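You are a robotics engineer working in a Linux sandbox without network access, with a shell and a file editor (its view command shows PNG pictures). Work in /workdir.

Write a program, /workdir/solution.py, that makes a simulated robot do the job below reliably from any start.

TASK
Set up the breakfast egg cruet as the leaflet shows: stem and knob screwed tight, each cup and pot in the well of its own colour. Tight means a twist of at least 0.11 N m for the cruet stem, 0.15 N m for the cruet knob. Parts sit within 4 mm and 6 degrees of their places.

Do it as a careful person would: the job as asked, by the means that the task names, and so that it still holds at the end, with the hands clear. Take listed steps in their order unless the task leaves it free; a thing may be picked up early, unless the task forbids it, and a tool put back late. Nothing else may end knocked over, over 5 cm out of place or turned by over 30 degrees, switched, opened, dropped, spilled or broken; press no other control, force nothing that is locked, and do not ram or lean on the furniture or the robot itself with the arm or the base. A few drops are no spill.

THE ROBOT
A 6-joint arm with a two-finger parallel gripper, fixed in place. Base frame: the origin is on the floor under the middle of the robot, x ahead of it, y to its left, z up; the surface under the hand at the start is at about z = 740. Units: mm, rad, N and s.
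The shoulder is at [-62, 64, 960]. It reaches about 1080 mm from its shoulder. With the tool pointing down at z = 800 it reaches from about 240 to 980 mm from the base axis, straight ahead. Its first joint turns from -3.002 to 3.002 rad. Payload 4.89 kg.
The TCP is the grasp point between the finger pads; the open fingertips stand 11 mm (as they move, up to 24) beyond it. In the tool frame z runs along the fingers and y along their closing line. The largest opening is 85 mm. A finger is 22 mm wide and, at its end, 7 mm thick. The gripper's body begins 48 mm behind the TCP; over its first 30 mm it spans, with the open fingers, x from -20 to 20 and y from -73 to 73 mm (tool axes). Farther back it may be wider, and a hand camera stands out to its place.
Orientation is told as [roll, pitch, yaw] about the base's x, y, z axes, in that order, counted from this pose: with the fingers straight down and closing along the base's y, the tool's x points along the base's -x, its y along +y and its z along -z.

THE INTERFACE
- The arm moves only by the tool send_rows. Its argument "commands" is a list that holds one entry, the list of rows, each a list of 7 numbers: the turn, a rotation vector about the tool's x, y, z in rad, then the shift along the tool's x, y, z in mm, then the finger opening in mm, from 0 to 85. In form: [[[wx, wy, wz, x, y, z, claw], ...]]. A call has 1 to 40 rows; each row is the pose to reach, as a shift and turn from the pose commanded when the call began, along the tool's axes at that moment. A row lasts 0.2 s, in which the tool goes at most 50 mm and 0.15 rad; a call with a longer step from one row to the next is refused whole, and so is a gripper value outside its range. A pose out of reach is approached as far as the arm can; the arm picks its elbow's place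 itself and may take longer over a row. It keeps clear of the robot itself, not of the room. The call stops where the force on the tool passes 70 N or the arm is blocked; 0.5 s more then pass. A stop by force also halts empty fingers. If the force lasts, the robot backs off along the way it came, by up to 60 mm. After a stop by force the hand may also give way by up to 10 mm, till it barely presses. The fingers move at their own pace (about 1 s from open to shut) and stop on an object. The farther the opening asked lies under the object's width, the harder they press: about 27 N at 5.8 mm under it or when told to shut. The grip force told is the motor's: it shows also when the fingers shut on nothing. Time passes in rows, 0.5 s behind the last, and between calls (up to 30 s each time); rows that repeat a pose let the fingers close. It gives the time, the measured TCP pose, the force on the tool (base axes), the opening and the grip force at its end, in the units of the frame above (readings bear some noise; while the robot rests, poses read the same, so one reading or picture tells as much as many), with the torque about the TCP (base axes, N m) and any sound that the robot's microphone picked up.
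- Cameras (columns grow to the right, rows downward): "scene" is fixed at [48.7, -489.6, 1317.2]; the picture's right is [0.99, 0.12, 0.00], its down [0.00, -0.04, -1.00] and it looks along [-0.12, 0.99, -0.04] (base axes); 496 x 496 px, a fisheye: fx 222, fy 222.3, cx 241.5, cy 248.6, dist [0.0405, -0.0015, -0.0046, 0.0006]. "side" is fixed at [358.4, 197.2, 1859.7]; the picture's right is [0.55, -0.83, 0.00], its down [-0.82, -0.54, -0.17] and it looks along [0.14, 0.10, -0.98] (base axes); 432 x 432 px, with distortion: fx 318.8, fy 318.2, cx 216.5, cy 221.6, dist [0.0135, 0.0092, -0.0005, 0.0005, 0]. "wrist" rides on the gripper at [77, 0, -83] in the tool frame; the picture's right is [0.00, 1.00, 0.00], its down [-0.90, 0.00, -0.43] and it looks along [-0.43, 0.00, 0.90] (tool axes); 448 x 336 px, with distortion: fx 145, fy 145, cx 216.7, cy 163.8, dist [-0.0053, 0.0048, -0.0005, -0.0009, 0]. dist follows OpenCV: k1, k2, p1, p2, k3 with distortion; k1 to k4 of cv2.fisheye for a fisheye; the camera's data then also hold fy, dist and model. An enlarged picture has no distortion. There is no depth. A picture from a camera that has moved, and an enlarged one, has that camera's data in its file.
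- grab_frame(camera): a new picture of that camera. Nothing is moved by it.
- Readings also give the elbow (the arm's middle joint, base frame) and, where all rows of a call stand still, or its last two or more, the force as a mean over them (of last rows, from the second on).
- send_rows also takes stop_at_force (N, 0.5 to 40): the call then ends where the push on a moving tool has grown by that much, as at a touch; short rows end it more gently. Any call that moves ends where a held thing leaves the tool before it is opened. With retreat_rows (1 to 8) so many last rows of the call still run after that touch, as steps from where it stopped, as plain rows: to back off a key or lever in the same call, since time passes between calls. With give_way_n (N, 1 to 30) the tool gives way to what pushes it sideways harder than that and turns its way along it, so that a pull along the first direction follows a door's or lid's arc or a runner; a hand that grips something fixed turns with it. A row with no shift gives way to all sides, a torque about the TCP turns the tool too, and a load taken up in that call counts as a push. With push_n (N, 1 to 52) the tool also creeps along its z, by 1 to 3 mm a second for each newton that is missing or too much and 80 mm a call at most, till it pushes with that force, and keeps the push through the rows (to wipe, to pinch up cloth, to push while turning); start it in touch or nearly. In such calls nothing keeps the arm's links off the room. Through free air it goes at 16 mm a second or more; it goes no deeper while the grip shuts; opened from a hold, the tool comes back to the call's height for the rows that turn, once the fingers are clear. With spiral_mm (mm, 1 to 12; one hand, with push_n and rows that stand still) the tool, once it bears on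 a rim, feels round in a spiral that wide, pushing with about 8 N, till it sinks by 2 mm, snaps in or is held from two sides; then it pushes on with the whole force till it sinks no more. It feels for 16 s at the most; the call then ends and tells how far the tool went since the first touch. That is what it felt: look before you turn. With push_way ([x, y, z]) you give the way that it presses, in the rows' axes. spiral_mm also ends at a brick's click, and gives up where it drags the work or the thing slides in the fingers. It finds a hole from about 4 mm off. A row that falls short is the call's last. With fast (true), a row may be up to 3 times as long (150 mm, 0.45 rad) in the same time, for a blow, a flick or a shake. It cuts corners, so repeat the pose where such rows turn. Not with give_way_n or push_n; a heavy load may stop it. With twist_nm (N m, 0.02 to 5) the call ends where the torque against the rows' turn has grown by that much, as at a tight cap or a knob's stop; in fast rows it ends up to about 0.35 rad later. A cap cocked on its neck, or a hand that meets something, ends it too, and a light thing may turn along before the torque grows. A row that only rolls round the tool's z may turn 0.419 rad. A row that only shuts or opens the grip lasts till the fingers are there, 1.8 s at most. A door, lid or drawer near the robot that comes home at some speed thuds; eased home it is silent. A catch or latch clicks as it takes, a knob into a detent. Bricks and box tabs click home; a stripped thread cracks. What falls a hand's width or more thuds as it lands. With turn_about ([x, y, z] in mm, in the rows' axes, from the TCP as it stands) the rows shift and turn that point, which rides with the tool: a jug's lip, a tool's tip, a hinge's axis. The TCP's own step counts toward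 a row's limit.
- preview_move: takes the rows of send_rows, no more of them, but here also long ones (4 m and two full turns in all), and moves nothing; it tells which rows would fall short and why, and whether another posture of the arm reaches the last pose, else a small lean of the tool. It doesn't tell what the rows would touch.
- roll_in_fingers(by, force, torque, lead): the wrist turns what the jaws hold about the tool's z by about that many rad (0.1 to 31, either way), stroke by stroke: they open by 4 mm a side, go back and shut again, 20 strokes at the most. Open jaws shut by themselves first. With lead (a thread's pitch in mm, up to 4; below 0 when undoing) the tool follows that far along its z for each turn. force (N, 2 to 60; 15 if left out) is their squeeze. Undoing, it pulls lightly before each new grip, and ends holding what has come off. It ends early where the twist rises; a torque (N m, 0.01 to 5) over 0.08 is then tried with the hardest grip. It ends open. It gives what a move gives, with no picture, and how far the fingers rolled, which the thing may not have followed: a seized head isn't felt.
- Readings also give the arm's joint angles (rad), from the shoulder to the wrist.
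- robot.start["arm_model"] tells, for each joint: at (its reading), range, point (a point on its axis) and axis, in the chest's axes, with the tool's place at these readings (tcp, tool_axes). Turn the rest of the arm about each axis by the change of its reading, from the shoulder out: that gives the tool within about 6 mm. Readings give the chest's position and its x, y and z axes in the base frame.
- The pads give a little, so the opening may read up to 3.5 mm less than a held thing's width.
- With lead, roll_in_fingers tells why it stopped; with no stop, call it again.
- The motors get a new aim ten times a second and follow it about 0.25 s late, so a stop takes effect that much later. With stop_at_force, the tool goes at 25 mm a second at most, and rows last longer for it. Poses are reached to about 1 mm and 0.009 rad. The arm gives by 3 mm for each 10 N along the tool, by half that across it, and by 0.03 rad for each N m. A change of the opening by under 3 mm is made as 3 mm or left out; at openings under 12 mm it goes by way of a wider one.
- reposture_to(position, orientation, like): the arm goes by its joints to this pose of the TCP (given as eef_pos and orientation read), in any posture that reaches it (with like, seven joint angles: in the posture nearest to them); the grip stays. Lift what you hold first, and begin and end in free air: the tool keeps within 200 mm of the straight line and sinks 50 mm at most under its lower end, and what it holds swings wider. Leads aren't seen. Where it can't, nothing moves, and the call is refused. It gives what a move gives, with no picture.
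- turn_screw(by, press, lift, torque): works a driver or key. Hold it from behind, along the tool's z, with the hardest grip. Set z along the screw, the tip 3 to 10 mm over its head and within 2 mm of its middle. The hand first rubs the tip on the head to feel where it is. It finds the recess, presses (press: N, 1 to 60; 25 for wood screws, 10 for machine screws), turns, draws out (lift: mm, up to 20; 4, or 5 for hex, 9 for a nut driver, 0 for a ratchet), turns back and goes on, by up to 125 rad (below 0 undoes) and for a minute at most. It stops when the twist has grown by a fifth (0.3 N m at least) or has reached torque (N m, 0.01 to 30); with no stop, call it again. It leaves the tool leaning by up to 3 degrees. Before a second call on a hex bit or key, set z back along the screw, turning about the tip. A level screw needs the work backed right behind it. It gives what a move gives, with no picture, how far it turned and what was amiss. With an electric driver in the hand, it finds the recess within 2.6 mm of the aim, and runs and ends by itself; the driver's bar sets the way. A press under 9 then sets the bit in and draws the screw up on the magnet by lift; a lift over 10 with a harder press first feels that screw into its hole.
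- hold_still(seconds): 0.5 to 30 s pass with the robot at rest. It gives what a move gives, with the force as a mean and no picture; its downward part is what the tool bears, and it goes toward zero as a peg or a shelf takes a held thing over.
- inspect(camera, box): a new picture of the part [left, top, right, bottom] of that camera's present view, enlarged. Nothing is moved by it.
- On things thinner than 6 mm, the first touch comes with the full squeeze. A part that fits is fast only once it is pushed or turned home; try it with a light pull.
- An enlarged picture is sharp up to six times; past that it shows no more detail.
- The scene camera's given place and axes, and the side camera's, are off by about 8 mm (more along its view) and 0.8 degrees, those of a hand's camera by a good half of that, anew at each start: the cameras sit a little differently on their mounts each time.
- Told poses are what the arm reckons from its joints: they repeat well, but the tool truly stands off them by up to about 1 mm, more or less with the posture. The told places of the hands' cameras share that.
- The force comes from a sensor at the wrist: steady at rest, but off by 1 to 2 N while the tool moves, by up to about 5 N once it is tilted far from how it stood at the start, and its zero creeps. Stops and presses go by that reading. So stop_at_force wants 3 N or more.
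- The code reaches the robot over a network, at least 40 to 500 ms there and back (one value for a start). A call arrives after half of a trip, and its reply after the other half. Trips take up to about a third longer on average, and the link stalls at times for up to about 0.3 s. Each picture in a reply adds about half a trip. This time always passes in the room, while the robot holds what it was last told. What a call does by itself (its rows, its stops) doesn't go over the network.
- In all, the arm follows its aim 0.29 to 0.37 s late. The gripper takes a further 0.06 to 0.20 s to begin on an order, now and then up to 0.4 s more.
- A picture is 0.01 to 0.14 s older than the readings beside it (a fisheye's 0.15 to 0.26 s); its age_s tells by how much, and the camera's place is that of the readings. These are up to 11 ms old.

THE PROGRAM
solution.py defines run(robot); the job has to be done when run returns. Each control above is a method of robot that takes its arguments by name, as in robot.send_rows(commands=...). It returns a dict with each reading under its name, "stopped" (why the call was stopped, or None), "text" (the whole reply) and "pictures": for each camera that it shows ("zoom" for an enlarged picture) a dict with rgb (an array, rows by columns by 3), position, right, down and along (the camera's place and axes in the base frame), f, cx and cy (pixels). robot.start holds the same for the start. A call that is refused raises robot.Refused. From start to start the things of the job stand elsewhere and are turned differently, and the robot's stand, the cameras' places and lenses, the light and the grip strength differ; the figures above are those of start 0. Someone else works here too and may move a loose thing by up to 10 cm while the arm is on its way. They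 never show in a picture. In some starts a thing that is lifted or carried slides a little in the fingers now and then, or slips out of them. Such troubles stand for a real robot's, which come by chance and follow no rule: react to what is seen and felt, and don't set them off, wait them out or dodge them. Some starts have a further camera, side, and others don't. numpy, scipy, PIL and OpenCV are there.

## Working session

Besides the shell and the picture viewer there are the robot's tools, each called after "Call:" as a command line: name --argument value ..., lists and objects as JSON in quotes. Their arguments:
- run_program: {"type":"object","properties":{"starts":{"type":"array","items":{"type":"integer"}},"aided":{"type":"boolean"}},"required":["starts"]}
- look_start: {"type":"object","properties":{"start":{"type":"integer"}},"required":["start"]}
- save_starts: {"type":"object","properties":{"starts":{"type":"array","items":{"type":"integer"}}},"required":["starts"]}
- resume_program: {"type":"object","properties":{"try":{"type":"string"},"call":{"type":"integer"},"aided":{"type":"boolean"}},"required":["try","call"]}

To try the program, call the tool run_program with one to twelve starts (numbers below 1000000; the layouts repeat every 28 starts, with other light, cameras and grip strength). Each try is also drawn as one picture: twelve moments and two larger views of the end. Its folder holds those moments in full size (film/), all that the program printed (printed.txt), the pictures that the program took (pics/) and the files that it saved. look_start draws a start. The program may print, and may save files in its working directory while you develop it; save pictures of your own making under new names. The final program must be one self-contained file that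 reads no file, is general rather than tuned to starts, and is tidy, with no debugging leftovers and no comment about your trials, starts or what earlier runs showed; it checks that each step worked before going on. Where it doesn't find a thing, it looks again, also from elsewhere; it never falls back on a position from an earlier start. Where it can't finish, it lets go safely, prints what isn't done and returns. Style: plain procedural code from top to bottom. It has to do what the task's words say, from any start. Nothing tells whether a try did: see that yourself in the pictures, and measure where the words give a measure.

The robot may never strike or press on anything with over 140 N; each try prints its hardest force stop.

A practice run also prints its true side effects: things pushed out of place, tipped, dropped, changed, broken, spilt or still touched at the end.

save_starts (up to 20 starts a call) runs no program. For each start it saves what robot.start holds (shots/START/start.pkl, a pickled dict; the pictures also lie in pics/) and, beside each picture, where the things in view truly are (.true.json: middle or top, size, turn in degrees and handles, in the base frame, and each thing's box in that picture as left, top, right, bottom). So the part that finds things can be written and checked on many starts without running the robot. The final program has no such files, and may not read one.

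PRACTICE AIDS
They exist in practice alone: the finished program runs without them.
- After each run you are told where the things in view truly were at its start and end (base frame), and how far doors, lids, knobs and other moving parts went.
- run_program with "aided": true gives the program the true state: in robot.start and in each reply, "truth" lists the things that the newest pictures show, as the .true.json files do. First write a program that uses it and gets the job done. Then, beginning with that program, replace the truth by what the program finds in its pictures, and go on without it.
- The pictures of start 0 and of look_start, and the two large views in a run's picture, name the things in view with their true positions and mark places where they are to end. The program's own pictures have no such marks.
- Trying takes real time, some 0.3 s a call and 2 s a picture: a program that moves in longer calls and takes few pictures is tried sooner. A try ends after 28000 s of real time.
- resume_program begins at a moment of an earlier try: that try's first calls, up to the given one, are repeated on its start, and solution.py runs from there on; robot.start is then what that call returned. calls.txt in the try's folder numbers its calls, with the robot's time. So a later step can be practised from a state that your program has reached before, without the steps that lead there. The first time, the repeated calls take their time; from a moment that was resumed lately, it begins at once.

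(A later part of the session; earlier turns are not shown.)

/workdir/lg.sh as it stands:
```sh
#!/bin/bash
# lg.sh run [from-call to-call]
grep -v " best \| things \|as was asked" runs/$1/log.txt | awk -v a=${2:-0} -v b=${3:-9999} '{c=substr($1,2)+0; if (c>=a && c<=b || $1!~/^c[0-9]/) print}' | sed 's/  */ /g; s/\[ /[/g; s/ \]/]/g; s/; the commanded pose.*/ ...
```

```bash
cd /workdir && for s in 115 118 120 121; do echo "== $s"; ./lg.sh 024_start$s | grep "INJECTED\|STUCK\|LOST\|BAD\|making\|STOPPED" | cut -c1-170 | head -50; done
```

```text
== 115
c54 t128 INJECTED lift stem [911.49 42.13 764.79] 0.00 
c54 t128 LOST stem 0.00 [911.4 42.8 898.6 -0.13 0] 
c54 t128 STUCK stem it slipped out of the fingers 
c82 t211 LOST stem 0.00 [900.8 48.5 904.5 -0.05 0] 
c82 t211 STUCK stem it slipped out of the fingers 
c140 t466 INJECTED travel ring [489.39 216.39 938.1] 0.00 
c140 t466 LOST ring 0.00 [490.6 216.7 972.7 0.43 0.14] 
c140 t466 STUCK ring it slipped out of the fingers 
c237 t874 INJECTED travel red cup [430.42 201.14 917.68] 0.00 
c237 t874 LOST red cup 0.00 [431.1 200.9 965.5 0.15 0.07] 
c237 t874 STUCK red cup it slipped out of the fingers 
c307 t1103 BAD GRIP red cup 0.00 None 
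c379 t1306 INJECTED travel green cup [451.04 297.66 871.79] 0.00 
c379 t1306 LOST green cup 0.00 [450.8 297.8 919.4 -0.58 0.07] 
c379 t1306 STUCK green cup it slipped out of the fingers 
c528 t1795 STUCK green cup it was not found 
c646 t2239 STUCK green cup it was not found 
c662 t2281 INJECTED travel blue cup [574.46 473.27 923.48] 0.00 
c662 t2281 LOST blue cup 0.00 [574.6 473.4 970.4 -0.93 0.07] 
c662 t2281 STUCK blue cup it slipped out of the fingers 
c777 t2580 LOST egg 37.60 [636.6 351.1 868 1.91 -0.84] 
c777 t2580 STUCK putting down it slipped out of the fingers 
c914 t2937 INJECTED lift spoon [527.2 544.55 804.6] 0.00 
c914 t2937 LOST spoon 0.00 [526.1 544.7 968.9 -0.78 0.21] 
c914 t2937 STUCK spoon it slipped out of the fingers 
== 118
c141 t549 INJECTED lower red cup [504.09 336.72 781.27] 0.00 
c141 t549 LOST red cup 0.00 [503.5 336.3 873.7 0.27 0.07] 
c141 t549 STUCK red cup it slipped out of the fingers 
c179 t616 INJECTED travel yellow cup [509.99 708.24 871.27] 0.00 
c179 t616 LOST yellow cup 0.00 [510.6 708.4 919.5 0.27 0.14] 
c179 t616 STUCK yellow cup it slipped out of the fingers 
c292 t852 INJECTED travel black pot [580.77 314.83 943.41] 0.00 
c292 t852 LOST black pot 0.00 [580.5 314.9 995 0.27 0.01] 
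c292 t852 STUCK black pot it slipped out of the fingers 
c434 t1200 INJECTED travel egg [584.95 254.04 818.12] 37.10 
c434 t1200 LOST egg 37.10 [584.9 254.7 856.2 1.31 0.14] 
c434 t1200 STUCK egg it slipped out of the fingers 
c584 t1527 INJECTED lower spoon [605.44 352.55 882.8] 0.00 
c584 t1527 LOST spoon 0.00 [604.2 352.7 1046.5 -0.81 0.22] 
c584 t1527 STUCK spoon it slipped out of the fingers 
c641 t1579 making room egg 
c655 t1642 making room blue cup 
c658 t1652 making room egg 
c676 t1697 making room green cup 
c691 t1745 making room green cup 
c707 t1800 making room green cup 
c723 t1856 making room green cup 
c739 t1912 making room green cup 
c755 t1969 making room green cup 
c771 t2025 making room green cup 
c787 t2081 making room green cup 
c803 t2138 making room green cup 
c819 t2194 making room green cup 
c835 t2248 making room green cup 
c896 t2378 STUCK egg the blue cup is not where it was 
c1090 t2931 STUCK yellow cup it was not found 
c1670 t5036 STUCK yellow cup it was not found 
c1827 t5491 INJECTED travel spoon [418.65 222.77 886.61] 0.00 
c1827 t5491 LOST spoon 0.00 [418.6 222.4 1005.9 2.34 0.22] 
c1827 t5491 STUCK spoon it slipped out of the fingers 
== 120
c85 t278 INJECTED lift ring [1049.77 337.31 756.65] 0.00 
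c85 t278 LOST ring 0.00 [1043.7 332.2 835.7 0.71 0.7] 
c85 t278 STUCK ring it slipped out of the fingers 
c187 t637 INJECTED travel red cup [482.39 660.09 812.36] 0.00 
c187 t637 LOST red cup 0.00 [481.6 659.9 860.2 1.05 0.07] 
c187 t637 STUCK red cup it slipped out of the fingers 
c284 t853 INJECTED travel blue cup [608.54 432.87 888] 0.00 
c284 t853 LOST blue cup 0.00 [608.1 433 935.4 -1.16 0.07] 
c284 t853 STUCK blue cup it slipped out of the fingers 
c346 t1024 STUCK putting down the hand has no room there 
c346 t1024 STUCK putting down the hand has no room there 
c363 t1076 STUCK putting down the hand has no room there 
c363 t1076 STUCK putting down the hand has no room there 
c380 t1126 STUCK putting down the hand has no room there 
c380 t1126 STUCK putting down the hand has no room there 
c398 t1180 STUCK putting down the hand has no room there 
c398 t1180 STUCK putting down the hand has no room there 
c416 t1231 STUCK putting down the hand has no room there 
c416 t1231 STUCK putting down the hand has no room there 
c434 t1286 STUCK putting down the hand has no room there 
c434 t1286 STUCK putting down the hand has no room there 
c452 t1339 STUCK putting down the hand has no room there 
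c452 t1339 STUCK putting down the hand has no room there 
c471 t1396 STUCK putting down the hand has no room there 
c471 t1396 STUCK putting down the hand has no room there 
c489 t1449 STUCK putting down the hand has no room there 
c489 t1449 STUCK putting down the hand has no room there 
c507 t1503 STUCK putting down the hand has no room there 
c507 t1503 STUCK putting down the hand has no room there 
c526 t1558 STUCK putting down the hand has no room there 
c526 t1558 STUCK putting down the hand has no room there 
c544 t1612 STUCK putting down the hand has no room there 
c544 t1612 STUCK putting down the hand has no room there 
c562 t1667 STUCK putting down the hand has no room there 
c562 t1667 STUCK putting down the hand has no room there 
c579 t1720 STUCK putting down the hand has no room there 
c579 t1720 STUCK putting down the hand has no room there 
c646 t1848 INJECTED lift egg [705.26 90.89 764.78] 37.60 
c646 t1848 LOST egg 37.60 [705.1 91 848.1 -0.13 0] 
c646 t1848 STUCK egg it slipped out of the fingers 
c719 t1961 INJECTED travel egg [1037.82 227.92 855.69] 37.20 
c719 t1961 LOST egg 37.20 [1030.9 226.2 893.6 0.26 0.77] 
c719 t1961 STUCK egg it slipped out of the fingers 
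c809 t2164 LOST egg 46.70 [552.4 647.7 802 0.85 0.21] 
c809 t2164 STUCK egg it slipped out of the fingers 
c923 t2420 LOST spoon 0.00 [498 782 906.2 2.36 0.28] 
c923 t2420 STUCK spoon it slipped out of the fingers 
c1006 t2566 INJECTED travel spoon [449.05 608.85 915.5] 0.00 
c1006 t2566 LOST spoon 0.00 [448.5 609.4 1033.8 2.36 0.21] 
c1006 t2566 STUCK spoon it slipped out of the fingers 
== 121
c78 t294 BAD GRIP ring 0.00 None 
c120 t395 INJECTED travel knob [772.32 205.2 812.77] 0.00 
c120 t395 LOST knob 0.00 [772.4 204.9 845.1 0.3 0] 
c120 t395 STUCK knob it slipped out of the fingers 
c149 t473 STUCK putting down the hand has no room there 
c149 t473 STUCK putting down the hand has no room there 
c167 t528 STUCK putting down the hand has no room there 
c167 t528 STUCK putting down the hand has no room there 
c185 t585 STUCK putting down the hand has no room there 
c185 t585 STUCK putting down the hand has no room there 
c202 t641 STUCK putting down the hand has no room there 
c202 t641 STUCK putting down the hand has no room there 
c219 t697 STUCK putting down the hand has no room there 
c219 t697 STUCK putting down the hand has no room there 
c236 t753 STUCK putting down the hand has no room there 
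c236 t753 STUCK putting down the hand has no room there 
c253 t809 STUCK putting down the hand has no room there 
c253 t809 STUCK putting down the hand has no room there 
c270 t865 STUCK putting down the hand has no room there 
c270 t865 STUCK putting down the hand has no room there 
c288 t922 STUCK putting down the hand has no room there 
c288 t922 STUCK putting down the hand has no room there 
c305 t977 STUCK putting down the hand has no room there 
c305 t977 STUCK putting down the hand has no room there 
c323 t1036 STUCK putting down the hand has no room there 
c323 t1036 STUCK putting down the hand has no room there 
c340 t1092 STUCK putting down the hand has no room there 
c340 t1092 STUCK putting down the hand has no room there 
c357 t1146 STUCK putting down the hand has no room there 
c357 t1146 STUCK putting down the hand has no room there 
c374 t1203 STUCK putting down the hand has no room there 
c374 t1203 STUCK putting down the hand has no room there 
c389 t1242 INJECTED travel red cup [238.1 605.31 855.64] 0.00 
c389 t1242 LOST red cup 0.00 [237.9 605.2 903.4 1.08 0.07] 
c389 t1242 STUCK red cup it slipped out of the fingers 
c435 t1386 STUCK red cup it slid in the fingers 
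c437 t1391 LOST red cup 0.00 [189.6 648.2 797.8 1.37 0] 
c437 t1391 STUCK putting down it slipped out of the fingers 
c474 t1507 STUCK putting down the hand has no room there 
c474 t1507 STUCK putting down the hand has no room there 
c493 t1567 STUCK putting down the hand has no room there 
c493 t1567 STUCK putting down the hand has no room there 
c514 t1629 STUCK putting down the hand has no room there 
c514 t1629 STUCK putting down the hand has no room there 
c533 t1689 STUCK putting down the hand has no room there 
c533 t1689 STUCK putting down the hand has no room there 
c550 t1746 STUCK putting down the hand has no room there 
c550 t1746 STUCK putting down the hand has no room there 
c568 t1808 STUCK putting down the hand has no room there 
c568 t1808 STUCK putting down the hand has no room there 
```

```bash
cd /workdir && grep -v " things \|as was asked" runs/024_start119/log.txt | awk '{c=substr($1,2)+0; if (c>=100 && c<=178) print}' | sed 's/  */ /g' | cut -c1-220; echo; grep -v " things \|as was asked" runs/024_start120/log.txt | awk '{c=substr($1,2)+0; if (c>=320 && c<=365) print}' | sed 's/  */ /g' | cut -c1-220;  echo; grep -v " things \|as was asked" runs/024_start121/log.txt | awk '{c=substr($1,2)+0; if (c>=120 && c<=167) print}' | sed 's/  */ /g' | cut -c1-220
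```

```text
c106 t353 close ring <ring [846.1 277.2 739.4] yaw -14.8 s 0.89> 0.31 #11 | true-seen [-0.1 -0.2 0.6] tilt 0 yaw -34.0
c106 t353 close2 ring #12 | true-seen [-0.1 -0.2 0.6] tilt 0 yaw -34.0
c106 t353 close3 ring #13 | true-seen [-0.1 -0.2 0.6] tilt 0 yaw -34.0
c106 t353 best 17.90 [846.13 277.13 773.98 0.26 0. ] 
c109 t371 confirm ring <ring [846.7 277.6 739.5] yaw -14.8 s 0.72> [ 0.57 0.44 -0.53] [-0.05 0.34 -0.52] #14 | true-seen [-0.7 -0.6 0.5] tilt 0 yaw -34.0
c109 t371 best 17.97 [846.7 277.58 773.45 0.21 0. ] 
c114 t382 closed ring Grip(height=15, width=24, skew=0) 24.00 [ 0. 0.32 -0.05 -0. -0. ] [ 0.1 -0.1 1.2] False 
c115 t382 taken ring <ring [846.9 278.5 739.5] yaw -33.1 s 0.86> [-0.43 0.52 0. ] #15 | true-seen [-0.9 -0.5 0.5] tilt 0 yaw -34.0
c116 t384 draw out [0. 0. 0. 0. 0.] 24.15 
c116 t384 best 8.96 [540.04 212.03 881.93 0.02 -0. ] 
c119 t391 hold ring 24.00 0.69 [-0. 0.3 0. ] 0.66 [0. 0.3 0.3] #16 | true-seen [-1.4 -0.9 0.5] tilt 0 yaw -45.0
c120 t391 board <base [540.8 212. 740. ] yaw 46.3 s 0.76> [ 0.45 -0.49 0. ] #17 | true-seen [ 0.2 -0. 0. ] tilt 0 yaw -134.0
c120 t391 best 8.96 [540.5 211.29 881.93 0.02 -0. ] 
c126 t404 lowered ring -0.03 [ 0.1 0.21 -0.03 0. -0. ] [0. 0.3 1.5] 24.00 
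c129 t408 seated ring <ring [540.5 212.1 847. ] yaw 46.3 s 0.79> [-0.34 0.05 -1.05] 0.84 #18 | true-seen [-0.6 -1.2 1. ] tilt 0 yaw -45.0
c129 t408 ring twists [-2.11] 
c129 t408 best 4.51 [958.36 147.16 771.98 0. 0.07] 
c132 t416 confirm knob <knob [958.9 147.5 740.1] yaw 0.0 s 0.87> [0.59 0.33 0.1 ] [ 0.2 0.03 -0.09] #19 
c132 t416 best 4.51 [958.95 147.5 772.08 -0. 0.07] 
c135 t423 closed knob Grip(height=13, width=26, skew=0) 25.60 [-0.05 0. -0.18 -0. 0. ] [1.3 0.6 1.7] False 
c136 t423 taken knob <knob [959. 148.2 740.1] yaw 0.0 s 0.67> [-0.09 0.63 0. ] #20 
c137 t425 draw out [0. 0. 0. 0. 0.] 25.15 
c137 t425 best 7.44 [661. 421.47 771.8 0.39 0.07] 
c142 t437 INJECTED travel knob [719.73 387.11 813.4 ] 0.00 
c142 t437 LOST knob 0.00 [720.1 386.5 845.1 0.32 0.07] 
c142 t437 STUCK putting down it slipped out of the fingers 
c150 t456 close knob <knob [702.6 354.5 769.3] yaw -21.8 s 0.91> 179.73 #21 
c150 t456 close2 knob #22 
c150 t456 close3 knob #23 
c150 t456 best 8.99 [702.59 354.58 775.24 0.37 0. ] 
c153 t475 confirm knob <knob [702.9 354.6 769.3] yaw -21.7 s 0.77> [ 0.27 0.13 -0.02] [ 0.22 0.02 -0.08] #24 
c153 t475 best 8.99 [702.86 354.71 775.23 0.37 0. ] 
c156 t484 closed knob Grip(height=13, width=26, skew=0) 25.60 [ 0.24 -0.21 -0.33 -0. 0. ] [0.2 0.5 2.3] False 
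c157 t486 draw out [0. 0. 0. 0. 0.] 23.98 
c157 t486 best -873.75 [660.84 422.02 753.15 -0.68 1.57] 
c157 t486 STUCK putting down the hand has no room there 
c157 t486 best -873.75 [660.84 422.02 753.15 -0.68 1.57] 
c157 t486 STUCK putting down the hand has no room there 
c169 t514 close knob <knob [702.3 355.1 769.4] yaw -114.6 s 0.91> 179.62 #25 
c169 t514 close2 knob #26 
c169 t514 close3 knob #27 
c169 t514 best 9.01 [702.19 355.13 775.38 0.35 0. ] 
c172 t532 confirm knob <knob [702.6 355.3 769.4] yaw -114.6 s 0.80> [ 0.31 0.22 -0.04] [ 0.22 0.02 -0.08] #28 
c172 t532 best 9.01 [702.5 355.35 775.34 0.35 0. ] 
c175 t540 closed knob Grip(height=13, width=26, skew=0) 25.60 [-0.1 0.25 0.16 0. -0. ] [0.2 0.7 1.8] False 
c176 t542 draw out [0. 0. 0. 0. 0.] 24.08 
c176 t542 best -313.79 [660.84 422.02 753.09 -0.95 -1.57] 
c176 t542 STUCK putting down the hand has no room there 
c176 t542 best -313.79 [660.84 422.02 753.09 -0.95 -1.57] 
c176 t542 STUCK putting down the hand has no room there 

c325 t937 wide blue cup [608.47 432.74 740. ] (0.31, array([622., 422., 778.])) (0.28, array([539., 531., 767.])) (0.28, array([542., 533., 766.])) #70 | true-seen [ 65.5 -77.5 -5.4] tilt 0 yaw 51.0
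c332 t966 wide blue cup [612.53 346.91 740. ] (0.3, array([542., 513., 770.])) (0.28, array([623., 420., 779.])) (0.26, array([550., 517., 769.])) #71 | true-seen [-3.7 16.1 -7. ] tilt 180 yaw 108.0
c339 t996 close blue cup <cup [538.4 527.9 786.1] yaw -108.1 s 0.73> 177.93 #72 | true-seen [-0.4 0.3 -0.2] tilt 180 yaw 108.0
c339 t996 close2 blue cup #73 | true-seen [-0.4 0.3 -0.2] tilt 180 yaw 108.0
c339 t996 close3 blue cup #74 | true-seen [-0.4 0.3 -0.2] tilt 180 yaw 108.0
c339 t996 best 9.08 [538.41 529.01 771.67 0.62 0. ] 
c342 t1015 confirm blue cup <cup [538. 528. 786.1] yaw -108.6 s 0.45> [-0.4 0.15 -0. ] [ 0.1 -0.33 0.32] #75 | true-seen [-0. 0.1 -0.2] tilt 180 yaw 108.0
c342 t1015 best 9.08 [538.01 529.16 771.67 0.61 0. ] 
c345 t1022 closed blue cup Grip(height=31, width=50, skew=0) 50.00 [-0.21 0.14 0.13 -0. -0. ] [-0.4 0.1 -0.2] False 
c346 t1024 draw out [0. 0. 0. 0. 0.] 21.86 
c346 t1024 best -883.10 [447.53 466.91 760.39 1.65 1.81] 
c346 t1024 STUCK putting down the hand has no room there 
c346 t1024 best -883.10 [447.53 466.91 760.39 1.65 1.81] 
c346 t1024 STUCK putting down the hand has no room there 
c357 t1047 close blue cup <cup [538.4 528.8 785.6] yaw 53.8 s 0.72> 179.37 #76 
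c357 t1047 close2 blue cup #77 
c357 t1047 close3 blue cup #78 
c357 t1047 best 9.02 [538.08 528.83 771.06 0.58 0. ] 
c359 t1067 confirm blue cup <cup [538.1 528.9 785.4] yaw 53.8 s 0.58> [-0.27 0.11 -0.17] [ 0.1 -0.33 0.31] #79 
c359 t1067 best 9.02 [537.81 528.94 770.89 0.58 0. ] 
c362 t1074 closed blue cup Grip(height=31, width=50, skew=0) 50.00 [-0.51 -0.34 0.31 0. 0. ] [ 0.2 -0.3 -0.2] False 
c363 t1076 draw out [0. 0. 0. 0. 0.] 22.12 
c363 t1076 best -598.85 [447.53 466.91 760.8 2.15 -1.82] 
c363 t1076 STUCK putting down the hand has no room there 
c363 t1076 best -598.85 [447.53 466.91 760.8 2.15 -1.82] 
c363 t1076 STUCK putting down the hand has no room there 

c120 t395 INJECTED travel knob [772.32 205.2 812.77] 0.00 
c120 t395 LOST knob 0.00 [772.4 204.9 845.1 0.3 0. ] 
c120 t395 STUCK knob it slipped out of the fingers 
c124 t406 board <base [430. 333.3 740. ] yaw 150.5 s 0.81> [-0.37 0.33 0. ] #16 | true-seen [ 0. -0.3 0. ] tilt 0 yaw -30.0
c128 t412 board <base [430. 332.8 740. ] yaw 150.5 s 0.83> [ 0.02 -0.55 0. ] #17 | true-seen [0. 0.2 0. ] tilt 0 yaw -30.0
c132 t418 board <base [430. 333. 740.] yaw 150.4 s 0.78> [0.01 0.19 0. ] #18 | true-seen [-0. 0. 0.] tilt 0 yaw -30.0
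c134 t418 reviewed stem <stem [429.9 333.2 758.3] yaw 150.4 s 0.59> [-0.13 0.19 0.32] 0.11 #19 
c134 t418 reviewed ring <ring [430.5 333.3 847.8] yaw 150.4 s 0.47> [ 0.46 0.38 -0.15] 0.84 #20 | true-seen [ 0.7 -0.4 0.2] tilt 0 yaw -30.0
c134 t418 ring twists [-0.51 -0.4 -0.61] 
c142 t441 close knob <knob [802.5 143.6 769.2] yaw 73.8 s 0.86> 178.96 #21 
c142 t441 close2 knob #22 
c142 t441 close3 knob #23 
c142 t441 best 8.90 [802.75 143.52 775.17 0.74 0. ] 
c145 t462 confirm knob <knob [802.6 144.2 769.2] yaw 73.7 s 0.67> [0.07 0.59 0.01] [ 0.2 -0. -0.03] #24 
c145 t462 best 8.90 [802.82 144.11 775.17 0.74 0. ] 
c148 t470 closed knob Grip(height=13, width=26, skew=0) 25.70 [-0.42 -0.41 0.03 -0. -0. ] [-0.5 0.1 0.2] False 
c149 t473 draw out [0. 0. 0. 0. 0.] 23.94 
c149 t473 best -853.88 [175. 602.97 752.6 0.08 1.56] 
c149 t473 STUCK putting down the hand has no room there 
c149 t473 best -853.88 [175. 602.97 752.6 0.08 1.56] 
c149 t473 STUCK putting down the hand has no room there 
c160 t499 close knob <knob [802.6 143.6 769.7] yaw -86.2 s 0.87> 178.92 #25 
c160 t499 close2 knob #26 
c160 t499 close3 knob #27 
c160 t499 best 8.94 [802.34 143.5 775.61 0.67 0. ] 
c163 t518 confirm knob <knob [802.6 144.1 769.5] yaw -86.2 s 0.81> [ 0.07 0.45 -0.18] [ 0.2 0. -0.03] #28 
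c163 t518 best 8.94 [802.41 143.94 775.43 0.67 0. ] 
c166 t526 closed knob Grip(height=13, width=26, skew=0) 25.90 [-0.11 -0.54 -0.13 0. -0. ] [-0.6 0.6 0.3] False 
c167 t528 draw out [0. 0. 0. 0. 0.] 23.89 
c167 t528 best -300.95 [175. 602.97 753.76 2.38 -1.55] 
c167 t528 STUCK putting down the hand has no room there 
c167 t528 best -300.95 [175. 602.97 753.76 2.38 -1.55] 
c167 t528 STUCK putting down the hand has no room there 
```

```bash
cd /workdir && ./lg.sh 024_start118 584 730 | cut -c1-200; echo ...; ./lg.sh 024_start118 850 960 | cut -c1-200
```

```text
c584 t1527 INJECTED lower spoon [605.44 352.55 882.8] 0.00 
c584 t1527 LOST spoon 0.00 [604.2 352.7 1046.5 -0.81 0.22] 
c584 t1527 STUCK spoon it slipped out of the fingers 
c588 t1537 board <base [580.6 329.9 740] yaw 134.1 s 0.84> [0.61 0.5 0] #139 | [-0.6 0.1 0] tilt 0 yaw -46.0
c604 t1545 board <base [580 329.3 740] yaw 134.3 s 0.87> [-0.57 -0.59 0] #140 | [0 0.7 0] tilt 0 yaw -46.0
c620 t1554 board <base [580.1 329.6 740] yaw 134.1 s 0.86> [0.1 0.28 0] #141 | [-0.1 0.4 0] tilt 0 yaw -46.0
c634 t1554 reviewed stem <stem [580.4 329.7 758.8] yaw 134.1 s 0.51> [0.28 0.1 0.78] 0.13 #142 
c634 t1554 reviewed ring <ring [580.4 329.6 847.6] yaw 134.1 s 0.60> [0.3 -0.03 -0.38] 0.49 #143 | [0.5 0.4 0.4] tilt 0 yaw 43.0
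c634 t1554 reviewed knob <knob [580.2 330.2 868] yaw 134.1 s 0.61> [-0.65 0.62 0.24] 0.31 #144 
c634 t1554 reviewed red cup <cup [503.5 337.1 749.5] yaw 134.1 s 0.63> [-0.36 0.65 -0.47] 0.42 #145 | [0.5 0.1 0.5] tilt 0 yaw -18.0
c634 t1554 reviewed yellow cup <cup [584.1 253.6 749] yaw 134.1 s 0.41> [-0.54 0.41 -1.04] 1.56 #146 | [0.5 1.9 1] tilt 0 yaw 24.0
c634 t1554 reviewed green cup <cup [576.4 406.3 749.3] yaw 134.1 s 0.68> [0.8 0.23 -0.65] 0.70 #147 | [-0.7 0.8 0.7] tilt 0 yaw -163.0
c634 t1554 reviewed blue cup <cup [656.8 323.4 750.5] yaw 134.1 s 0.60> [0.38 0.62 0.45] 0.37 #148 | [0.2 1.8 -0.5] tilt 0 yaw -117.0
c634 t1554 reviewed white pot <pot [499.8 412.6 750] yaw 134.1 s 0.62> [0.39 -0.21 0.01] 0.96 #149 | [-0.5 0.9 0] tilt 0 yaw -178.0
c634 t1554 reviewed black pot <pot [660.7 245.7 750.1] yaw 134.1 s 0.65> [-0.2 -0.58 0.13] 0.27 #150 | [0.2 0.2 -0.1] tilt 0 yaw 86.0
c634 t1554 reviewed egg <egg [657.9 324.2 775.9] yaw 134.1 s 0.83> [-0.1 0.93 -0.49] 1.45 #151 | [0.5 0.4 0.4] tilt 0 yaw 22.0
c634 t1554 reviewed egg <egg [577.2 407 775.7] yaw 134.1 s 0.70> [0.86 0.02 -0.69] 1.73 #152 | [-0.7 0.6 0.6] tilt 0 yaw -142.0
c634 t1554 reviewed egg <egg [584 255.2 776.1] yaw 134.1 s 0.77> [-0.48 0.79 -0.38] 0.46 #153 | [0.8 0.6 0.2] tilt 0 yaw 125.0
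c634 t1554 reviewed egg <egg [503.1 336 776.3] yaw 134.1 s 0.73> [-0.13 -0.92 0.09] 2.70 #154 | [0.7 0.6 0] tilt 0 yaw -63.0
c634 t1554 reviewed spoon <head [557.3 354.5 785.9] yaw -135.9 s 0.55> [-0.59 -0.13 0.11] 0.24 #155 
c641 t1579 hanging <head [605.9 352.4 785.7] yaw 152.7 s 0.69> #156 
c641 t1579 close spoon <spoon [605.9 352.4 785.7] yaw 152.7 s 0.84> 0.16 #157 | [0.2 0.5 0.3] tilt 0 yaw 153.0
c641 t1579 close2 spoon #158 | [0.2 0.5 0.3] tilt 0 yaw 153.0
c641 t1579 close3 spoon #159 | [0.2 0.5 0.3] tilt 0 yaw 153.0
c641 t1579 making room egg 
c643 t1614 confirm egg <egg [657.6 323.7 776.5] yaw 134.1 s 0.99> [-0.39 0.45 0.09] [0.16 0.27 -0.37] #160 | [0.4 0.3 -0.2] tilt 0 yaw 22.0
c646 t1621 closed egg Grip(height=20, width=42, skew=0) 41.30 [-0.32 0.02 0.45 0 0] [1.5 -0.2 -1.1] False 
c647 t1621 taken egg <egg [656.5 323.6 776.5] yaw 134.1 s 0.37> [1.08 0.2 0] #161 | [1.5 0.4 -0.2] tilt 0 yaw 22.0
c648 t1623 draw out [0 0 0 0 0] 13.75 
c651 t1632 hold egg 41.30 0.34 [0 0 0] 0.28 [0 0 -0.2] #162 | [0.7 1.7 -0.4] tilt 0 yaw 52.0
c653 t1639 lowered egg 0.59 [-0.1 0 0.59 0 0] [1.7 -0.3 -0.5] 41.30 
c655 t1642 making room blue cup 
c658 t1652 confirm blue cup <cup [658.1 323.9 749.8] yaw 134.1 s 0.61> [0.15 0.61 -0.1] [-0.23 -0.43 0.48] #163 | [-1.1 1.1 0.2] tilt 0 yaw -117.0
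c658 t1652 making room egg 
c662 t1666 confirm egg <egg [576.3 407.1 776.5] yaw 134.1 s 0.85> [-0.04 0.11 0.09] [0.26 0.23 -0.29] #164 | [-0.3 -0.1 -0.2] tilt 0 yaw -142.0
c667 t1676 closed egg Grip(height=20, width=42, skew=0) 41.30 [0.07 -0.44 0.39 0 0] [1.1 -1.2 1.2] False 
c668 t1676 taken egg <egg [576.3 407.1 776.5] yaw 134.1 s 0.64> [-0.02 0.07 0] #165 | [-0.3 -0.1 -0.2] tilt 0 yaw -143.0
c669 t1679 draw out [0 0 0 0 0] 14.46 
c672 t1687 hold egg 41.30 0.14 [0 0 0] 0.92 [0 -0.3 2] SLID #166 | [-0.5 0 1.4] tilt 0 yaw -22.0
c674 t1694 lowered egg -1.33 [-0.39 -0.31 -1.33 0 0] [1.2 -1.2 0.2] 41.30 
c676 t1697 making room green cup 
c679 t1706 confirm green cup <cup [576.5 407.1 749.8] yaw 134.1 s 0.66> [0.15 0.1 -0.17] [-0.22 -0.29 -0.54] #167 | [0.5 -0.1 0.2] tilt 0 yaw -163.0
c683 t1718 confirm green cup <cup [657.9 323.9 749.6] yaw 134.1 s 0.57> [-0.18 0.04 -0.18] [-0.24 -0.41 0.49] #168 | [-0.9 1.1 0.4] tilt 0 yaw -117.0
c687 t1732 confirm green cup <cup [576.5 406.9 749.5] yaw 134.1 s 0.65> [-0.04 -0.19 -0.23] [-0.21 -0.29 -0.54] #169 | [0.5 0.1 0.5] tilt 0 yaw -163.0
c691 t1745 confirm green cup <cup [657.6 324.1 749.5] yaw 134.1 s 0.57> [-0.28 0.23 -0.16] [-0.24 -0.42 0.49] #170 | [-0.6 0.9 0.5] tilt 0 yaw -117.0
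c691 t1745 making room green cup 
c695 t1760 confirm green cup <cup [576.7 406.7 749.6] yaw 134.1 s 0.61> [0.17 -0.17 0.08] [-0.22 -0.29 -0.54] #171 | [0.3 0.3 0.4] tilt 0 yaw -163.0
c699 t1773 confirm green cup <cup [657.9 324 749.5] yaw 134.1 s 0.55> [0.21 -0.15 0.05] [-0.21 -0.32 0.48] #172 | [-0.9 1 0.5] tilt 0 yaw -117.0
c703 t1787 confirm green cup <cup [576.6 406.9 749.4] yaw 134.1 s 0.66> [-0.01 0.17 -0.21] [-0.22 -0.3 -0.53] #173 | [0.4 0.1 0.6] tilt 0 yaw -163.0
c707 t1800 confirm green cup <cup [657.8 324.2 749.4] yaw 134.1 s 0.56> [-0.09 0.2 -0.06] [-0.23 -0.4 0.5] #174 | [-0.8 0.8 0.6] tilt 0 yaw -117.0
c707 t1800 making room green cup 
c711 t1815 confirm green cup <cup [576.5 406.8 749.4] yaw 134.1 s 0.63> [-0.15 -0.05 0.02] [-0.21 -0.28 -0.53] #175 | [0.5 0.2 0.6] tilt 0 yaw -163.0
c715 t1829 confirm green cup <cup [657.7 324 749.4] yaw 134.1 s 0.56> [-0.09 -0.17 -0.04] [-0.21 -0.31 0.49] #176 | [-0.7 1 0.6] tilt 0 yaw -117.0
c719 t1843 confirm green cup <cup [576.5 406.8 749.5] yaw 134.1 s 0.63> [0 0.01 0.04] [-0.22 -0.29 -0.53] #177 | [0.5 0.2 0.5] tilt 0 yaw -163.0
c723 t1856 confirm green cup <cup [657.7 323.8 749.4] yaw 134.1 s 0.56> [0.04 -0.18 0.02] [-0.21 -0.34 0.48] #178 | [-0.7 1.2 0.6] tilt 0 yaw -117.0
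c723 t1856 making room green cup 
c727 t1872 confirm green cup <cup [576.5 407.2 749.4] yaw 134.1 s 0.64> [0.04 0.33 -0.05] [-0.22 -0.3 -0.52] #179 | [0.5 -0.2 0.6] tilt 0 yaw -163.0
...
c851 t2304 confirm green cup <cup [657.6 324.1 749.5] yaw 134.1 s 0.57> [-0.05 -0.04 0.01] [-0.2 -0.34 0.48] #210 | [-0.6 0.9 0.5] tilt 0 yaw -117.0
c853 t2308 confirm yellow cup <cup [657.6 324.1 749.5] yaw 134.1 s 0.56> [0.01 0 -0.02] [-0.21 -0.34 0.48] #211 | [-0.6 0.9 0.5] tilt 0 yaw -117.0
c856 t2316 closed yellow cup Grip(height=31, width=50, skew=0) 49.90 [-0.08 -0.24 -0.07 0 0] [1.8 0.6 0.4] False 
c857 t2316 taken yellow cup <cup [657.9 323.9 749.5] yaw 134.1 s 0.52> [0.18 0.01 0] #212 | [-0.9 0.1 0.5] tilt 0 yaw -117.0
c858 t2318 draw out [0 0 0 0 0] 14.46 
c861 t2326 hold yellow cup 53.80 0.13 [0 0.1 0] 0.19 [0 0 21.6] SLID #213 | [-0.9 2 -23.9] tilt 0 yaw 24.0
c862 t2326 board <base [580.3 329.6 740] yaw 134.3 s 0.82> [0.21 0.03 0] #214 | [-0.3 0.4 0] tilt 0 yaw -46.0
c863 t2328 lowered yellow cup 24.15 [0.94 -0.02 24.15 0 0] [2 0 3.9] 53.80 
c866 t2331 hold yellow cup 53.80 0.17 [0 -0.1 0] 0.14 [0 -0.1 20.4] #215 | [-0.2 1.7 -38.5] tilt 0 yaw 24.0
c867 t2331 board <base [580.1 329.8 740] yaw 134.4 s 0.76> [-0.24 0.23 0] #216 | [-0.1 0.2 0] tilt 0 yaw -46.0
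c868 t2334 lowered yellow cup 24.45 [0.36 0.18 24.45 0 0] [1.8 0.4 0.8] 53.80 
c871 t2336 hold yellow cup 53.80 0.18 [0 0.1 0] 0.15 [0 0.1 8.2] #217 | [-0.4 1.6 -37.5] tilt 0 yaw 24.0
c872 t2336 board <base [580 329.6 740] yaw 134.4 s 0.77> [-0.09 -0.23 0] #218 | [0 0.4 0] tilt 0 yaw -46.0
c873 t2339 lowered yellow cup 24.35 [0.8 0.35 24.35 0 0] [1.5 0.3 1.8] 53.80 
c876 t2342 hold yellow cup 53.80 0.21 [0 0.1 0] 0.22 [0 0.1 23.6] SLID #219 | [0.3 3.5 -14.1] tilt 0 yaw 24.0
c877 t2342 board <base [580.1 329.8 740] yaw 134.4 s 0.77> [0.09 0.18 0] #220 | [-0.1 0.2 0] tilt 0 yaw -46.0
c879 t2348 lowered yellow cup 0.87 [1.11 0 0.87 0 0] [1.7 0.5 1] 53.80 
c882 t2351 seated yellow cup <cup [584.7 254.6 749.4] yaw 134.4 s 0.56> [-0.25 1.21 -0.64] 1.06 #221 | [0.4 0.8 0.6] tilt 0 yaw 24.0
c885 t2358 confirm egg <egg [400.9 525.1 740.2] yaw 164.1 s 0.96> [0.72 0.48 0.24] [0.19 0.19 -0.23] #222 | [0.1 0.9 0.1] tilt 0 yaw 52.0
c890 t2368 closed egg Grip(height=20, width=42, skew=0) 42.10 [0.14 0.04 0.56 0 0] [1.4 0.5 0] False 
c891 t2368 taken egg <egg [400.7 524.7 740.2] yaw 164.1 s 0.96> [0.37 0.01 0] #223 | [0.3 0.3 0.1] tilt 0 yaw 52.0
c892 t2370 draw out [0 0 0 0 0] 25.41 
c895 t2378 hold egg 42.10 0.60 [0 0 0] 0.87 [0 -0.3 1.1] #224 | [0.7 1 -0.4] tilt 1 yaw 97.0
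c896 t2378 support blue cup <cup [585.3 254.1 749.9] yaw 134.4 s 0.12> [0.48 -0.52 0] #225 | [8.7 4.9 5.1] tilt 27 yaw 28.0
c896 t2378 STUCK egg the blue cup is not where it was 
c899 t2386 hold egg 42.10 0.95 [0 -0.2 0] 0.90 [0 -0.2 0.3] #226 | [0.5 0.3 0.1] tilt 1 yaw 52.0
c901 t2393 lowered egg 0.14 [0.23 -0.43 0.14 0 0] [1.2 0.2 -0.1] 42.10 
c907 t2404 board <base [580.5 329.9 740] yaw 134.3 s 0.78> [0.37 0.1 0] #227 | [-0.5 0.1 0] tilt 0 yaw -46.0
c921 t2412 board <base [579.9 329.3 740] yaw 134.3 s 0.76> [-0.57 -0.62 0] #228 | [0.1 0.7 0] tilt 0 yaw -46.0
c936 t2421 board <base [580.2 329.4 740] yaw 134.1 s 0.80> [0.28 0.12 0] #229 | [-0.2 0.6 0] tilt 0 yaw -46.0
c948 t2421 reviewed stem <stem [580.4 329.5 758.7] yaw 134.1 s 0.49> [0.2 0.11 0.74] 0.29 #230 
c948 t2421 reviewed ring <ring [580.4 329.4 847.6] yaw 134.1 s 0.58> [0.2 -0.02 -0.37] 0.74 #231 | [0.6 0.5 0.4] tilt 0 yaw 43.0
c948 t2421 reviewed knob <knob [580.2 330.1 868] yaw 134.1 s 0.64> [-0.78 0.72 0.23] 0.17 #232 
c948 t2421 reviewed red cup <cup [503.4 336.8 749.3] yaw 134.1 s 0.61> [-0.49 0.45 -0.7] 0.15 #233 | [0.6 0.3 0.7] tilt 0 yaw -18.0
c948 t2421 reviewed yellow cup <cup [584 252.9 749.2] yaw 134.1 s 0.21> [-0.62 -0.02 -0.76] 0.93 #234 | [9.7 6.1 5.8] tilt 27 yaw 28.0
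c948 t2421 reviewed green cup <cup [575.5 406.3 749.3] yaw 134.0 s 0.68> [-0.28 0.44 -0.73] 1.72 #235 | [0.8 0.8 0.7] tilt 0 yaw -163.0
c948 t2421 reviewed blue cup <cup [656.8 322.4 749.6] yaw 134.1 s 0.26> [0.32 -0.07 -0.45] 0.66 #236 | [-4 -12.3 2.4] tilt 90 yaw 164.0
c948 t2421 reviewed white pot <pot [500 412.6 750.1] yaw 134.1 s 0.58> [0.46 -0.12 0.12] 0.69 #237 | [-0.8 1.1 -0.1] tilt 0 yaw -178.0
c948 t2421 reviewed black pot <pot [660.7 245.6 749.9] yaw 134.1 s 0.65> [-0.11 -0.47 -0.13] 0.25 #238 | [0.2 0.3 0.1] tilt 0 yaw 86.0
c948 t2421 reviewed egg <egg [585 253.3 776.5] yaw 134.1 s 0.10> [0.41 0.31 0.04] 0.32 #239 | [21.9 12.6 0.8] tilt 27 yaw 130.0
c948 t2421 reviewed egg <egg [503.3 335.8 776.3] yaw 134.0 s 0.73> [-0.03 -1.06 0.07] 2.20 #240 | [0.7 0.7 0] tilt 0 yaw -63.0
c948 t2421 reviewed spoon <head [557.7 354.5 785.9] yaw -135.9 s 0.50> [-0.28 -0.01 0.19] 0.38 #241 
c956 t2446 reviewed yellow cup <cup [585 252.9 750.3] yaw 134.1 s 0.31> [0.44 -0.01 0.28] 0.65 #242 | [8.7 6.1 4.7] tilt 27 yaw 28.0
c956 t2446 close yellow cup <cup [602.4 259.6 813.2] yaw -107.7 s 0.42> 169.46 #243 | [-4.9 1.6 -12.6] tilt 27 yaw 28.0
c956 t2446 close2 yellow cup #244 | [-4.9 1.6 -12.6] tilt 27 yaw 28.0
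c956 t2446 close3 yellow cup #245 | [-4.9 1.6 -12.6] tilt 27 yaw 28.0
```

```bash
cd /workdir && ./lg.sh 024_start115 379 530 | cut -c1-200; grep "^379 \|^39[0-9] " runs/024_start115/truths.txt | tail -1 | cut -c1-900
```

```text
c379 t1306 INJECTED travel green cup [451.04 297.66 871.79] 0.00 
c379 t1306 LOST green cup 0.00 [450.8 297.8 919.4 -0.58 0.07] 
c379 t1306 STUCK green cup it slipped out of the fingers 
c383 t1316 board <base [488.3 215.4 740] yaw 159.7 s 0.87> [-0.09 0 0] #85 | [-0.3 -0.4 0] tilt 0 yaw -20.0
c390 t1323 board <base [488.1 215 740] yaw 159.6 s 0.82> [-0.16 -0.33 0] #86 | [-0.1 0 0] tilt 0 yaw -20.0
c398 t1332 board <base [488.2 215.3 740] yaw 159.5 s 0.82> [0.05 0.3 0] #87 | [-0.2 -0.3 0] tilt 0 yaw -20.0
c403 t1332 reviewed stem <stem [488.3 215.4 758.5] yaw 159.5 s 0.55> [0.13 0.06 0.53] 0.25 #88 
c403 t1332 reviewed ring <ring [488 215.9 848.3] yaw 159.5 s 0.46> [-0.19 0.54 0.34] 0.64 #89 | [0 0 -0.3] tilt 0 yaw 70.0
c403 t1332 reviewed knob <knob [488.1 215.7 868.5] yaw 159.5 s 0.58> [-0.05 0.33 0.52] 0.47 #90 
c403 t1332 reviewed red cup <cup [418 188.8 749.7] yaw 159.5 s 0.58> [1.7 -0.04 -0.29] 1.29 #91 | [-0.6 -0.6 0.3] tilt 0 yaw 76.0
c403 t1332 reviewed yellow cup <cup [525.2 148.6 749.9] yaw 159.5 s 0.67> [0.18 0.44 -0.11] 0.58 #92 | [0.6 -0.6 0.1] tilt 0 yaw -179.0
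c411 t1355 reviewed green cup <cup [451.8 282.3 750.2] yaw 159.5 s 0.22> [0.41 -0.2 0.2] 0.30 #93 | [-34.8 -94.2 -0.2] tilt 0 yaw 76.0
c411 t1355 close green cup <cup [460.2 282.2 810.8] yaw -147.9 s 0.30> 162.55 #94 | [-36.9 -96.9 -15.9] tilt 0 yaw 76.0
c411 t1355 close2 green cup #95 | [-36.9 -96.9 -15.9] tilt 0 yaw 76.0
c411 t1355 close3 green cup #96 | [-36.9 -96.9 -15.9] tilt 0 yaw 76.0
c418 t1397 wide green cup [451.03 297.53 740] (0.31, array([452., 285., 779])) (0.15, array([494., 430., 769])) (0.0, array([504., 438., 756])) #97 | [-34.8 -97.1 -6] tilt 0 yaw 76.0
c425 t1427 wide green cup [488.19 215.33 740] (0.28, array([451., 278., 779])) (-0.0, array([423., 299., 772])) (-0.0, array([379., 255., 756])) #98 | [-34.2 -89.7 -5.7] tilt 0 yaw 76.0
c433 t1458 wide green cup [488.19 495.33 740] (0.25, array([505., 459., 769])) (0.21, array([476., 316., 784])) (0.0, array([504., 448., 756])) #99 | [2.5 -12.5 -5.8] tilt 180 yaw 153.0
c441 t1489 wide green cup [208.19 495.33 740] (-0.0, array([393., 527., 769])) (-0.0, array([389., 537., 769])) (-0.0, array([396., 523., 775])) #100 | [114.4 -81.4 -6] tilt 180 yaw 153.0
c448 t1513 wide green cup [768.19 215.33 740] (0.07, array([821., 134., 763])) (-0.0, array([645., 344., 760])) (-0.0, array([675., 69., 759])) #101 | [-294.6 13.8 10.5] tilt 0 yaw -179.0
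c456 t1543 wide green cup [488.19 -64.67 740] (-0.0, array([656., 44., 756])) (-0.0, array([640., 49., 767])) (-0.0, array([652., 46., 756])) #102 | [-129.6 104.4 16.9] tilt 0 yaw -179.0
c465 t1574 wide green cup [488.19 775.33 740] (0.02, array([499., 654., 765])) (-0.0, array([518., 702., 761])) (-0.0, array([521., 692., 758])) #103 | [10.7 30.2 -1.9] tilt 0 yaw 22.0
c472 t1600 wide green cup [768.19 -64.67 740] (-0.0, array([663., 46., 764])) (-0.0, array([649., 40., 761])) (-0.0, array([748., 66., 756])) #104 | [-137 102.3 9.3] tilt 0 yaw -179.0
c480 t1631 wide green cup [208.19 775.33 740] (-0.0, array([263., 822., 754])) (-0.0, array([229., 788., 755])) (-0.0, array([240., 799., 754])) #105 | [246.8 -138.2 9.3] tilt 0 yaw 22.0
c487 t1657 wide green cup [-71.81 495.33 740] (-0.0, array([60., 617., 758])) (-0.0, array([-11., 547., 754])) (-0.0, array([8., 566., 758])) #106 | [450.3 66.8 5.5] tilt 0 yaw 22.0
c495 t1686 wide green cup [1048.19 215.33 740] (-0.0, array([881., 148., 757])) (-0.0, array([923., 314., 756])) (-0.0, array([931., 338., 755])) #107 | [-355.2 -0.5 15.9] tilt 0 yaw -179.0
c503 t1712 wide green cup [488.19 -344.67 740] (-0.0, array([614., -350., 758])) (-0.0, array([620., -294., 757])) (-0.0, array([588., -260., 761])) #108 | [-87.5 498.2 14.9] tilt 0 yaw -179.0
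c511 t1739 wide green cup [208.19 -344.67 740] (-0.0, array([167., -313., 756])) (-0.0, array([188., -344., 755])) (-0.0, array([213., -316., 756])) #109 | [249.6 500.6 17.5] tilt 0 yaw 76.0
c520 t1768 wide green cup [1048.19 -64.67 740] (-0.0, array([1229., -11., 757])) (-0.0, array([1172., -88., 756])) (-0.0, array([1158., -107., 761])) #110 | [-703.5 159.3 16] tilt 0 yaw -179.0
c528 t1795 wide green cup [768.19 -344.67 740] (0.02, array([855., -345., 766])) (-0.0, array([885., -319., 754])) (-0.0, array([880., -324., 754])) #111 | [-328.8 492.9 7.1] tilt 0 yaw -179.0
c528 t1795 STUCK green cup it was not found 
399 [('cruet base', [488.0, 215.0, 755.0], 0, -20.0), ('spoon ring', [488.0, 216.0, 858.0], 0, 70.0), ('red egg cup', [417.0, 188.0, 773.0], 0, 76.0), ('boiled egg', [720.0, 400.0, 768.0], 0, -75.0), ('egg spoon', [450.0, 621.0, 812.0], 0, -44.0), ('yellow egg cup', [526.0, 148.0, 773.0], 0, -179.0), ('boiled egg', [723.0, 245.0, 768.0], 0, 46.0), ('egg spoon', [488.0, 583.0, 812.0], 0, -44.0), ('green egg cup', [507.0, 446.0, 763.0], 180, 153.0), ('boiled egg', [653.0, 50.0, 768.0], 0, -67.0), ('egg spoon', [527.0, 545.0, 812.0], 0, -44.0), ('blue egg cup', [510.0, 684.0, 763.0], 0, 22.0), ('boiled egg', [634.0, 349.0, 761.0], 111, -122.0), ('egg spoon', [565.0, 507.0, 812.0], 0, -44.0), ('salt pot', [402.0, 531.0, 770.0], 0, 112.0), ('pepper pot', [598.0, 364.0, 770.0], 0, 65.0)]
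```

```bash
cd /workdir && ./lg.sh 024_start120 900 1300 | grep -v "reviewed\|close2\|close3\| board " | cut -c1-215 | head -90
```

```text
c900 t2365 confirm egg <egg [461.9 527.9 740.1] yaw 90.0 s 0.91> [-0.46 -0.06 0.13] [0.14 0.23 -0.34] #217 
c903 t2372 closed egg Grip(height=20, width=42, skew=0) 42.00 [0.14 -0.33 -0.13 0 0] [1 -0.4 0.1] False 
c904 t2372 taken egg <egg [461.9 527.6 740.1] yaw 90.0 s 0.91> [0.2 0.04 0] #218 
c905 t2374 draw out [0 0 0 0 0] 24.83 
c908 t2381 hold egg 42.00 0.91 [0 -0.1 0] 0.91 [0 0 0.6] #219 
c909 t2381 support red cup <cup [600.4 270.7 749.9] yaw 39.7 s 0.55> [0.55 -0.61 -0.11] #220 
c911 t2387 lowered egg 4.64 [0.31 -0.21 4.64 0 0] [0.8 -0.3 -0.1] 42.00 
c915 t2392 seated egg <egg [600.6 270.9 777.1] yaw 39.7 s 0.96> [0.21 0.18 0.68] 0.92 #221 
c921 t2417 closed spoon Grip(height=99, width=5, skew=0) 5.10 [0.24 0.01 -0.18 0 0] [0.9 -0.4 -0.5] False 
c922 t2419 !! send_rows stopped in row 8: the held thing left the tool
c923 t2420 LOST spoon 0.00 [498 782 906.2 2.36 0.28] 
c923 t2420 STUCK spoon it slipped out of the fingers 
c972 t2464 hanging <head [497.7 782.1 753.7] yaw -43.5 s 0.65> #237 
c972 t2464 close spoon <spoon [497.7 782.1 753.7] yaw -43.5 s 0.80> 0.06 #238 
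c978 t2509 closed spoon Grip(height=99, width=5, skew=0) 5.10 [-0.21 0.6 0.48 0 0] [1.6 -0.3 0.3] False 
c979 t2514 draw out [0 0 0 0 0] 27.49 
c982 t2521 hold spoon 5.10 0.78 [-0.5 0.3 0] 0.72 [-0.5 0.3 0] #242 
c983 t2521 support ring <holes [612 346.2 847.7] yaw 38.2 s 0.55> [-0.2 -0.95 -0.32] #243 
c988 t2533 lowered spoon 8.67 [0.35 0.56 8.67 0 0] [0.4 -0.7 -0.8] 5.10 
c993 t2539 seated spoon <head [591.1 372.9 785.5] yaw -140.3 s 0.48> [0.16 0.03 -0.2] 0.44 #244 
c1001 t2554 closed spoon Grip(height=99, width=5, skew=0) 5.10 [-0.5 -0.03 -0.44 0 0] [0.6 -0.3 -0.6] False 
c1002 t2559 draw out [0 0 0 0 0] 27.66 
c1006 t2566 INJECTED travel spoon [449.05 608.85 915.5] 0.00 
c1006 t2566 LOST spoon 0.00 [448.5 609.4 1033.8 2.36 0.21] 
c1006 t2566 STUCK spoon it slipped out of the fingers 
c1056 t2606 close spoon <spoon [466.3 635.9 744] yaw -44.4 s 0.81> 88.40 #261 
c1059 t2633 confirm spoon <spoon [466.4 635.9 744] yaw -44.3 s 0.78> [0.11 0 -0.05] [0.21 0.03 -0.11] #264 
c1063 t2643 closed spoon Grip(height=52, width=7, skew=0) 6.50 [-0.23 -0.32 0.15 -0.01 0.01] [0.9 0 -0.7] False 
c1064 t2644 draw out [0 0 0 0 0] 24.13 
c1065 t2646 !! send_rows stopped in row 5: the held thing left the tool
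c1066 t2647 LOST spoon 0.00 [484 645.2 848.1 0.79 0.01] 
c1066 t2647 STUCK putting down it slipped out of the fingers 
c1074 t2665 close spoon <spoon [465.8 632.6 744.1] yaw -43.4 s 0.79> 88.32 #265 
c1077 t2694 confirm spoon <spoon [466.1 632.6 744.1] yaw -43.1 s 0.75> [0.27 -0.04 -0.05] [0.21 0.03 -0.11] #268 
c1080 t2702 closed spoon Grip(height=52, width=7, skew=0) 6.50 [0 -0.24 0.15 0 0] [1.1 0.4 -0.6] False 
c1081 t2704 draw out [0 0 0 0 0] 24.44 
c1083 t2713 !! send_rows stopped in row 17: the force on the tool passed its limit at 70 N (the readings are from after the stop)
c1084 t2714 STUCK putting down the hand met something on its way 
c1085 t2716 !! send_rows stopped in row 8: the force on the tool passed its limit at 70 N (the readings are from after the stop)
c1086 t2717 STUCK putting down the hand met something on its way 
c1098 t2747 close spoon <spoon [418.1 556.6 753.2] yaw 89.4 s 0.54> 94.35 #269 | [0.1 0 0.2] tilt 96 yaw -91.0
c1105 t2785 wide spoon [468.08 548.81 740] (0.32, array([403., 433., 810])) (0.3, array([473., 526., 745])) (0.26, array([471., 586., 804])) #272 | [13.3 11.9 17.3] tilt 0 yaw -89.0
c1112 t2815 close spoon <spoon [411.2 524 744.8] yaw -32.2 s 0.35> 60.34 #273 | [30.7 -37.4 38.5] tilt 0 yaw -89.0
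c1121 t2854 wide spoon [332.33 626.78 740] (0.24, array([410., 522., 743])) (0.24, array([428., 594., 748])) (0.13, array([391., 460., 781])) #276 | [22.8 -12.1 68.5] tilt 0 yaw -67.0
c1128 t2880 wide spoon [612.33 626.78 740] (0.39, array([773., 620., 785])) (0.31, array([750., 589., 782])) (0.21, array([485., 607., 780])) #277 | [-298.7 -64.6 -21.3] tilt 96 yaw -91.0
c1135 t2914 close spoon <spoon [746.2 596.2 744.7] yaw 90.5 s 0.53> 88.28 #278 | [-198.5 -183.6 97.6] tilt 0 yaw -142.0
c1143 t2963 close spoon <spoon [734.2 610.6 785.5] yaw 134.2 s 0.46> 111.68 #281 | [-182.8 -200 79.9] tilt 0 yaw -142.0
c1147 t3003 confirm spoon <spoon [415.5 557.1 753.2] yaw 88.7 s 0.69> [-2.57 0.46 -0.02] [0.19 0.03 -0.1] #284 | [2.7 0.3 0.2] tilt 96 yaw -91.0
c1158 t3028 close spoon <spoon [431.3 619.2 744.5] yaw 107.9 s 0.45> 87.95 #285 | [59.7 -6.2 2.4] tilt 95 yaw -91.0
c1166 t3064 close spoon <spoon [389.4 489.9 773.1] yaw -79.6 s 0.36> 104.03 #288 | [68.2 13.9 -10] tilt 95 yaw -91.0
c1174 t3101 wide spoon [458.37 556.08 740] (0.3, array([404., 438., 791])) (0.29, array([431., 597., 749])) (0.29, array([401., 477., 780])) #291 | [9.9 5.3 6.5] tilt 0 yaw -89.0
c1182 t3133 wide spoon [332.33 626.78 740] (0.21, array([430., 592., 746])) (0.19, array([411., 525., 744])) (0.15, array([336., 478., 823])) #292 | [47.8 -20.4 1.1] tilt 95 yaw -91.0
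c1190 t3162 wide spoon [612.33 626.78 740] (0.37, array([757., 628., 795])) (0.32, array([751., 590., 780])) (0.31, array([776., 620., 784])) #293 | [-279.9 -70 -60.9] tilt 95 yaw -91.0
c1197 t3196 close spoon <spoon [737.4 612.1 789.1] yaw -53.1 s 0.49> 114.03 #294 | [-181.9 -198.9 78.5] tilt 0 yaw -142.0
c1205 t3244 close spoon <spoon [812.8 535.1 745] yaw 12.2 s 0.58> 88.42 #297 | [-179.8 -201 97.5] tilt 0 yaw -142.0
c1205 t3244 STUCK spoon the hand has no room there 
c1249 t3297 STUCK spoon the hand has no room there 
c1249 t3297 STUCK spoon the hand has no room there 
c1249 t3297 STUCK spoon the hand has no room there 
c1249 t3297 STUCK spoon the hand has no room there 
c1249 t3297 STUCK spoon the hand has no room there 
c1269 t3356 closed spoon Grip(height=99, width=5, skew=0) 0.00 [0.63 0 -0.14 0 0] [1 -0.1 -0.7] False 
c1269 t3356 BAD GRIP spoon 0.00 None 
c1278 t3375 hanging <head [451.6 563.7 753.9] yaw 60.4 s 0.16> #318 
c1278 t3375 close spoon <spoon [417.3 558.4 753.1] yaw 88.0 s 0.52> 94.13 #319 | [0.9 0.4 0.1] tilt 95 yaw -91.0
c1286 t3425 wide spoon [451.65 563.84 740] (0.38, array([416., 445., 796])) (0.37, array([395., 465., 747])) (0.33, array([406., 431., 813])) #322 | [-0.7 -0.7 1] tilt 0 yaw -89.0
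c1294 t3457 close spoon <spoon [392.3 458.7 751.6] yaw -94.1 s 0.34> 95.87 #323 | [25.2 -19.8 66.3] tilt 0 yaw -67.0
```

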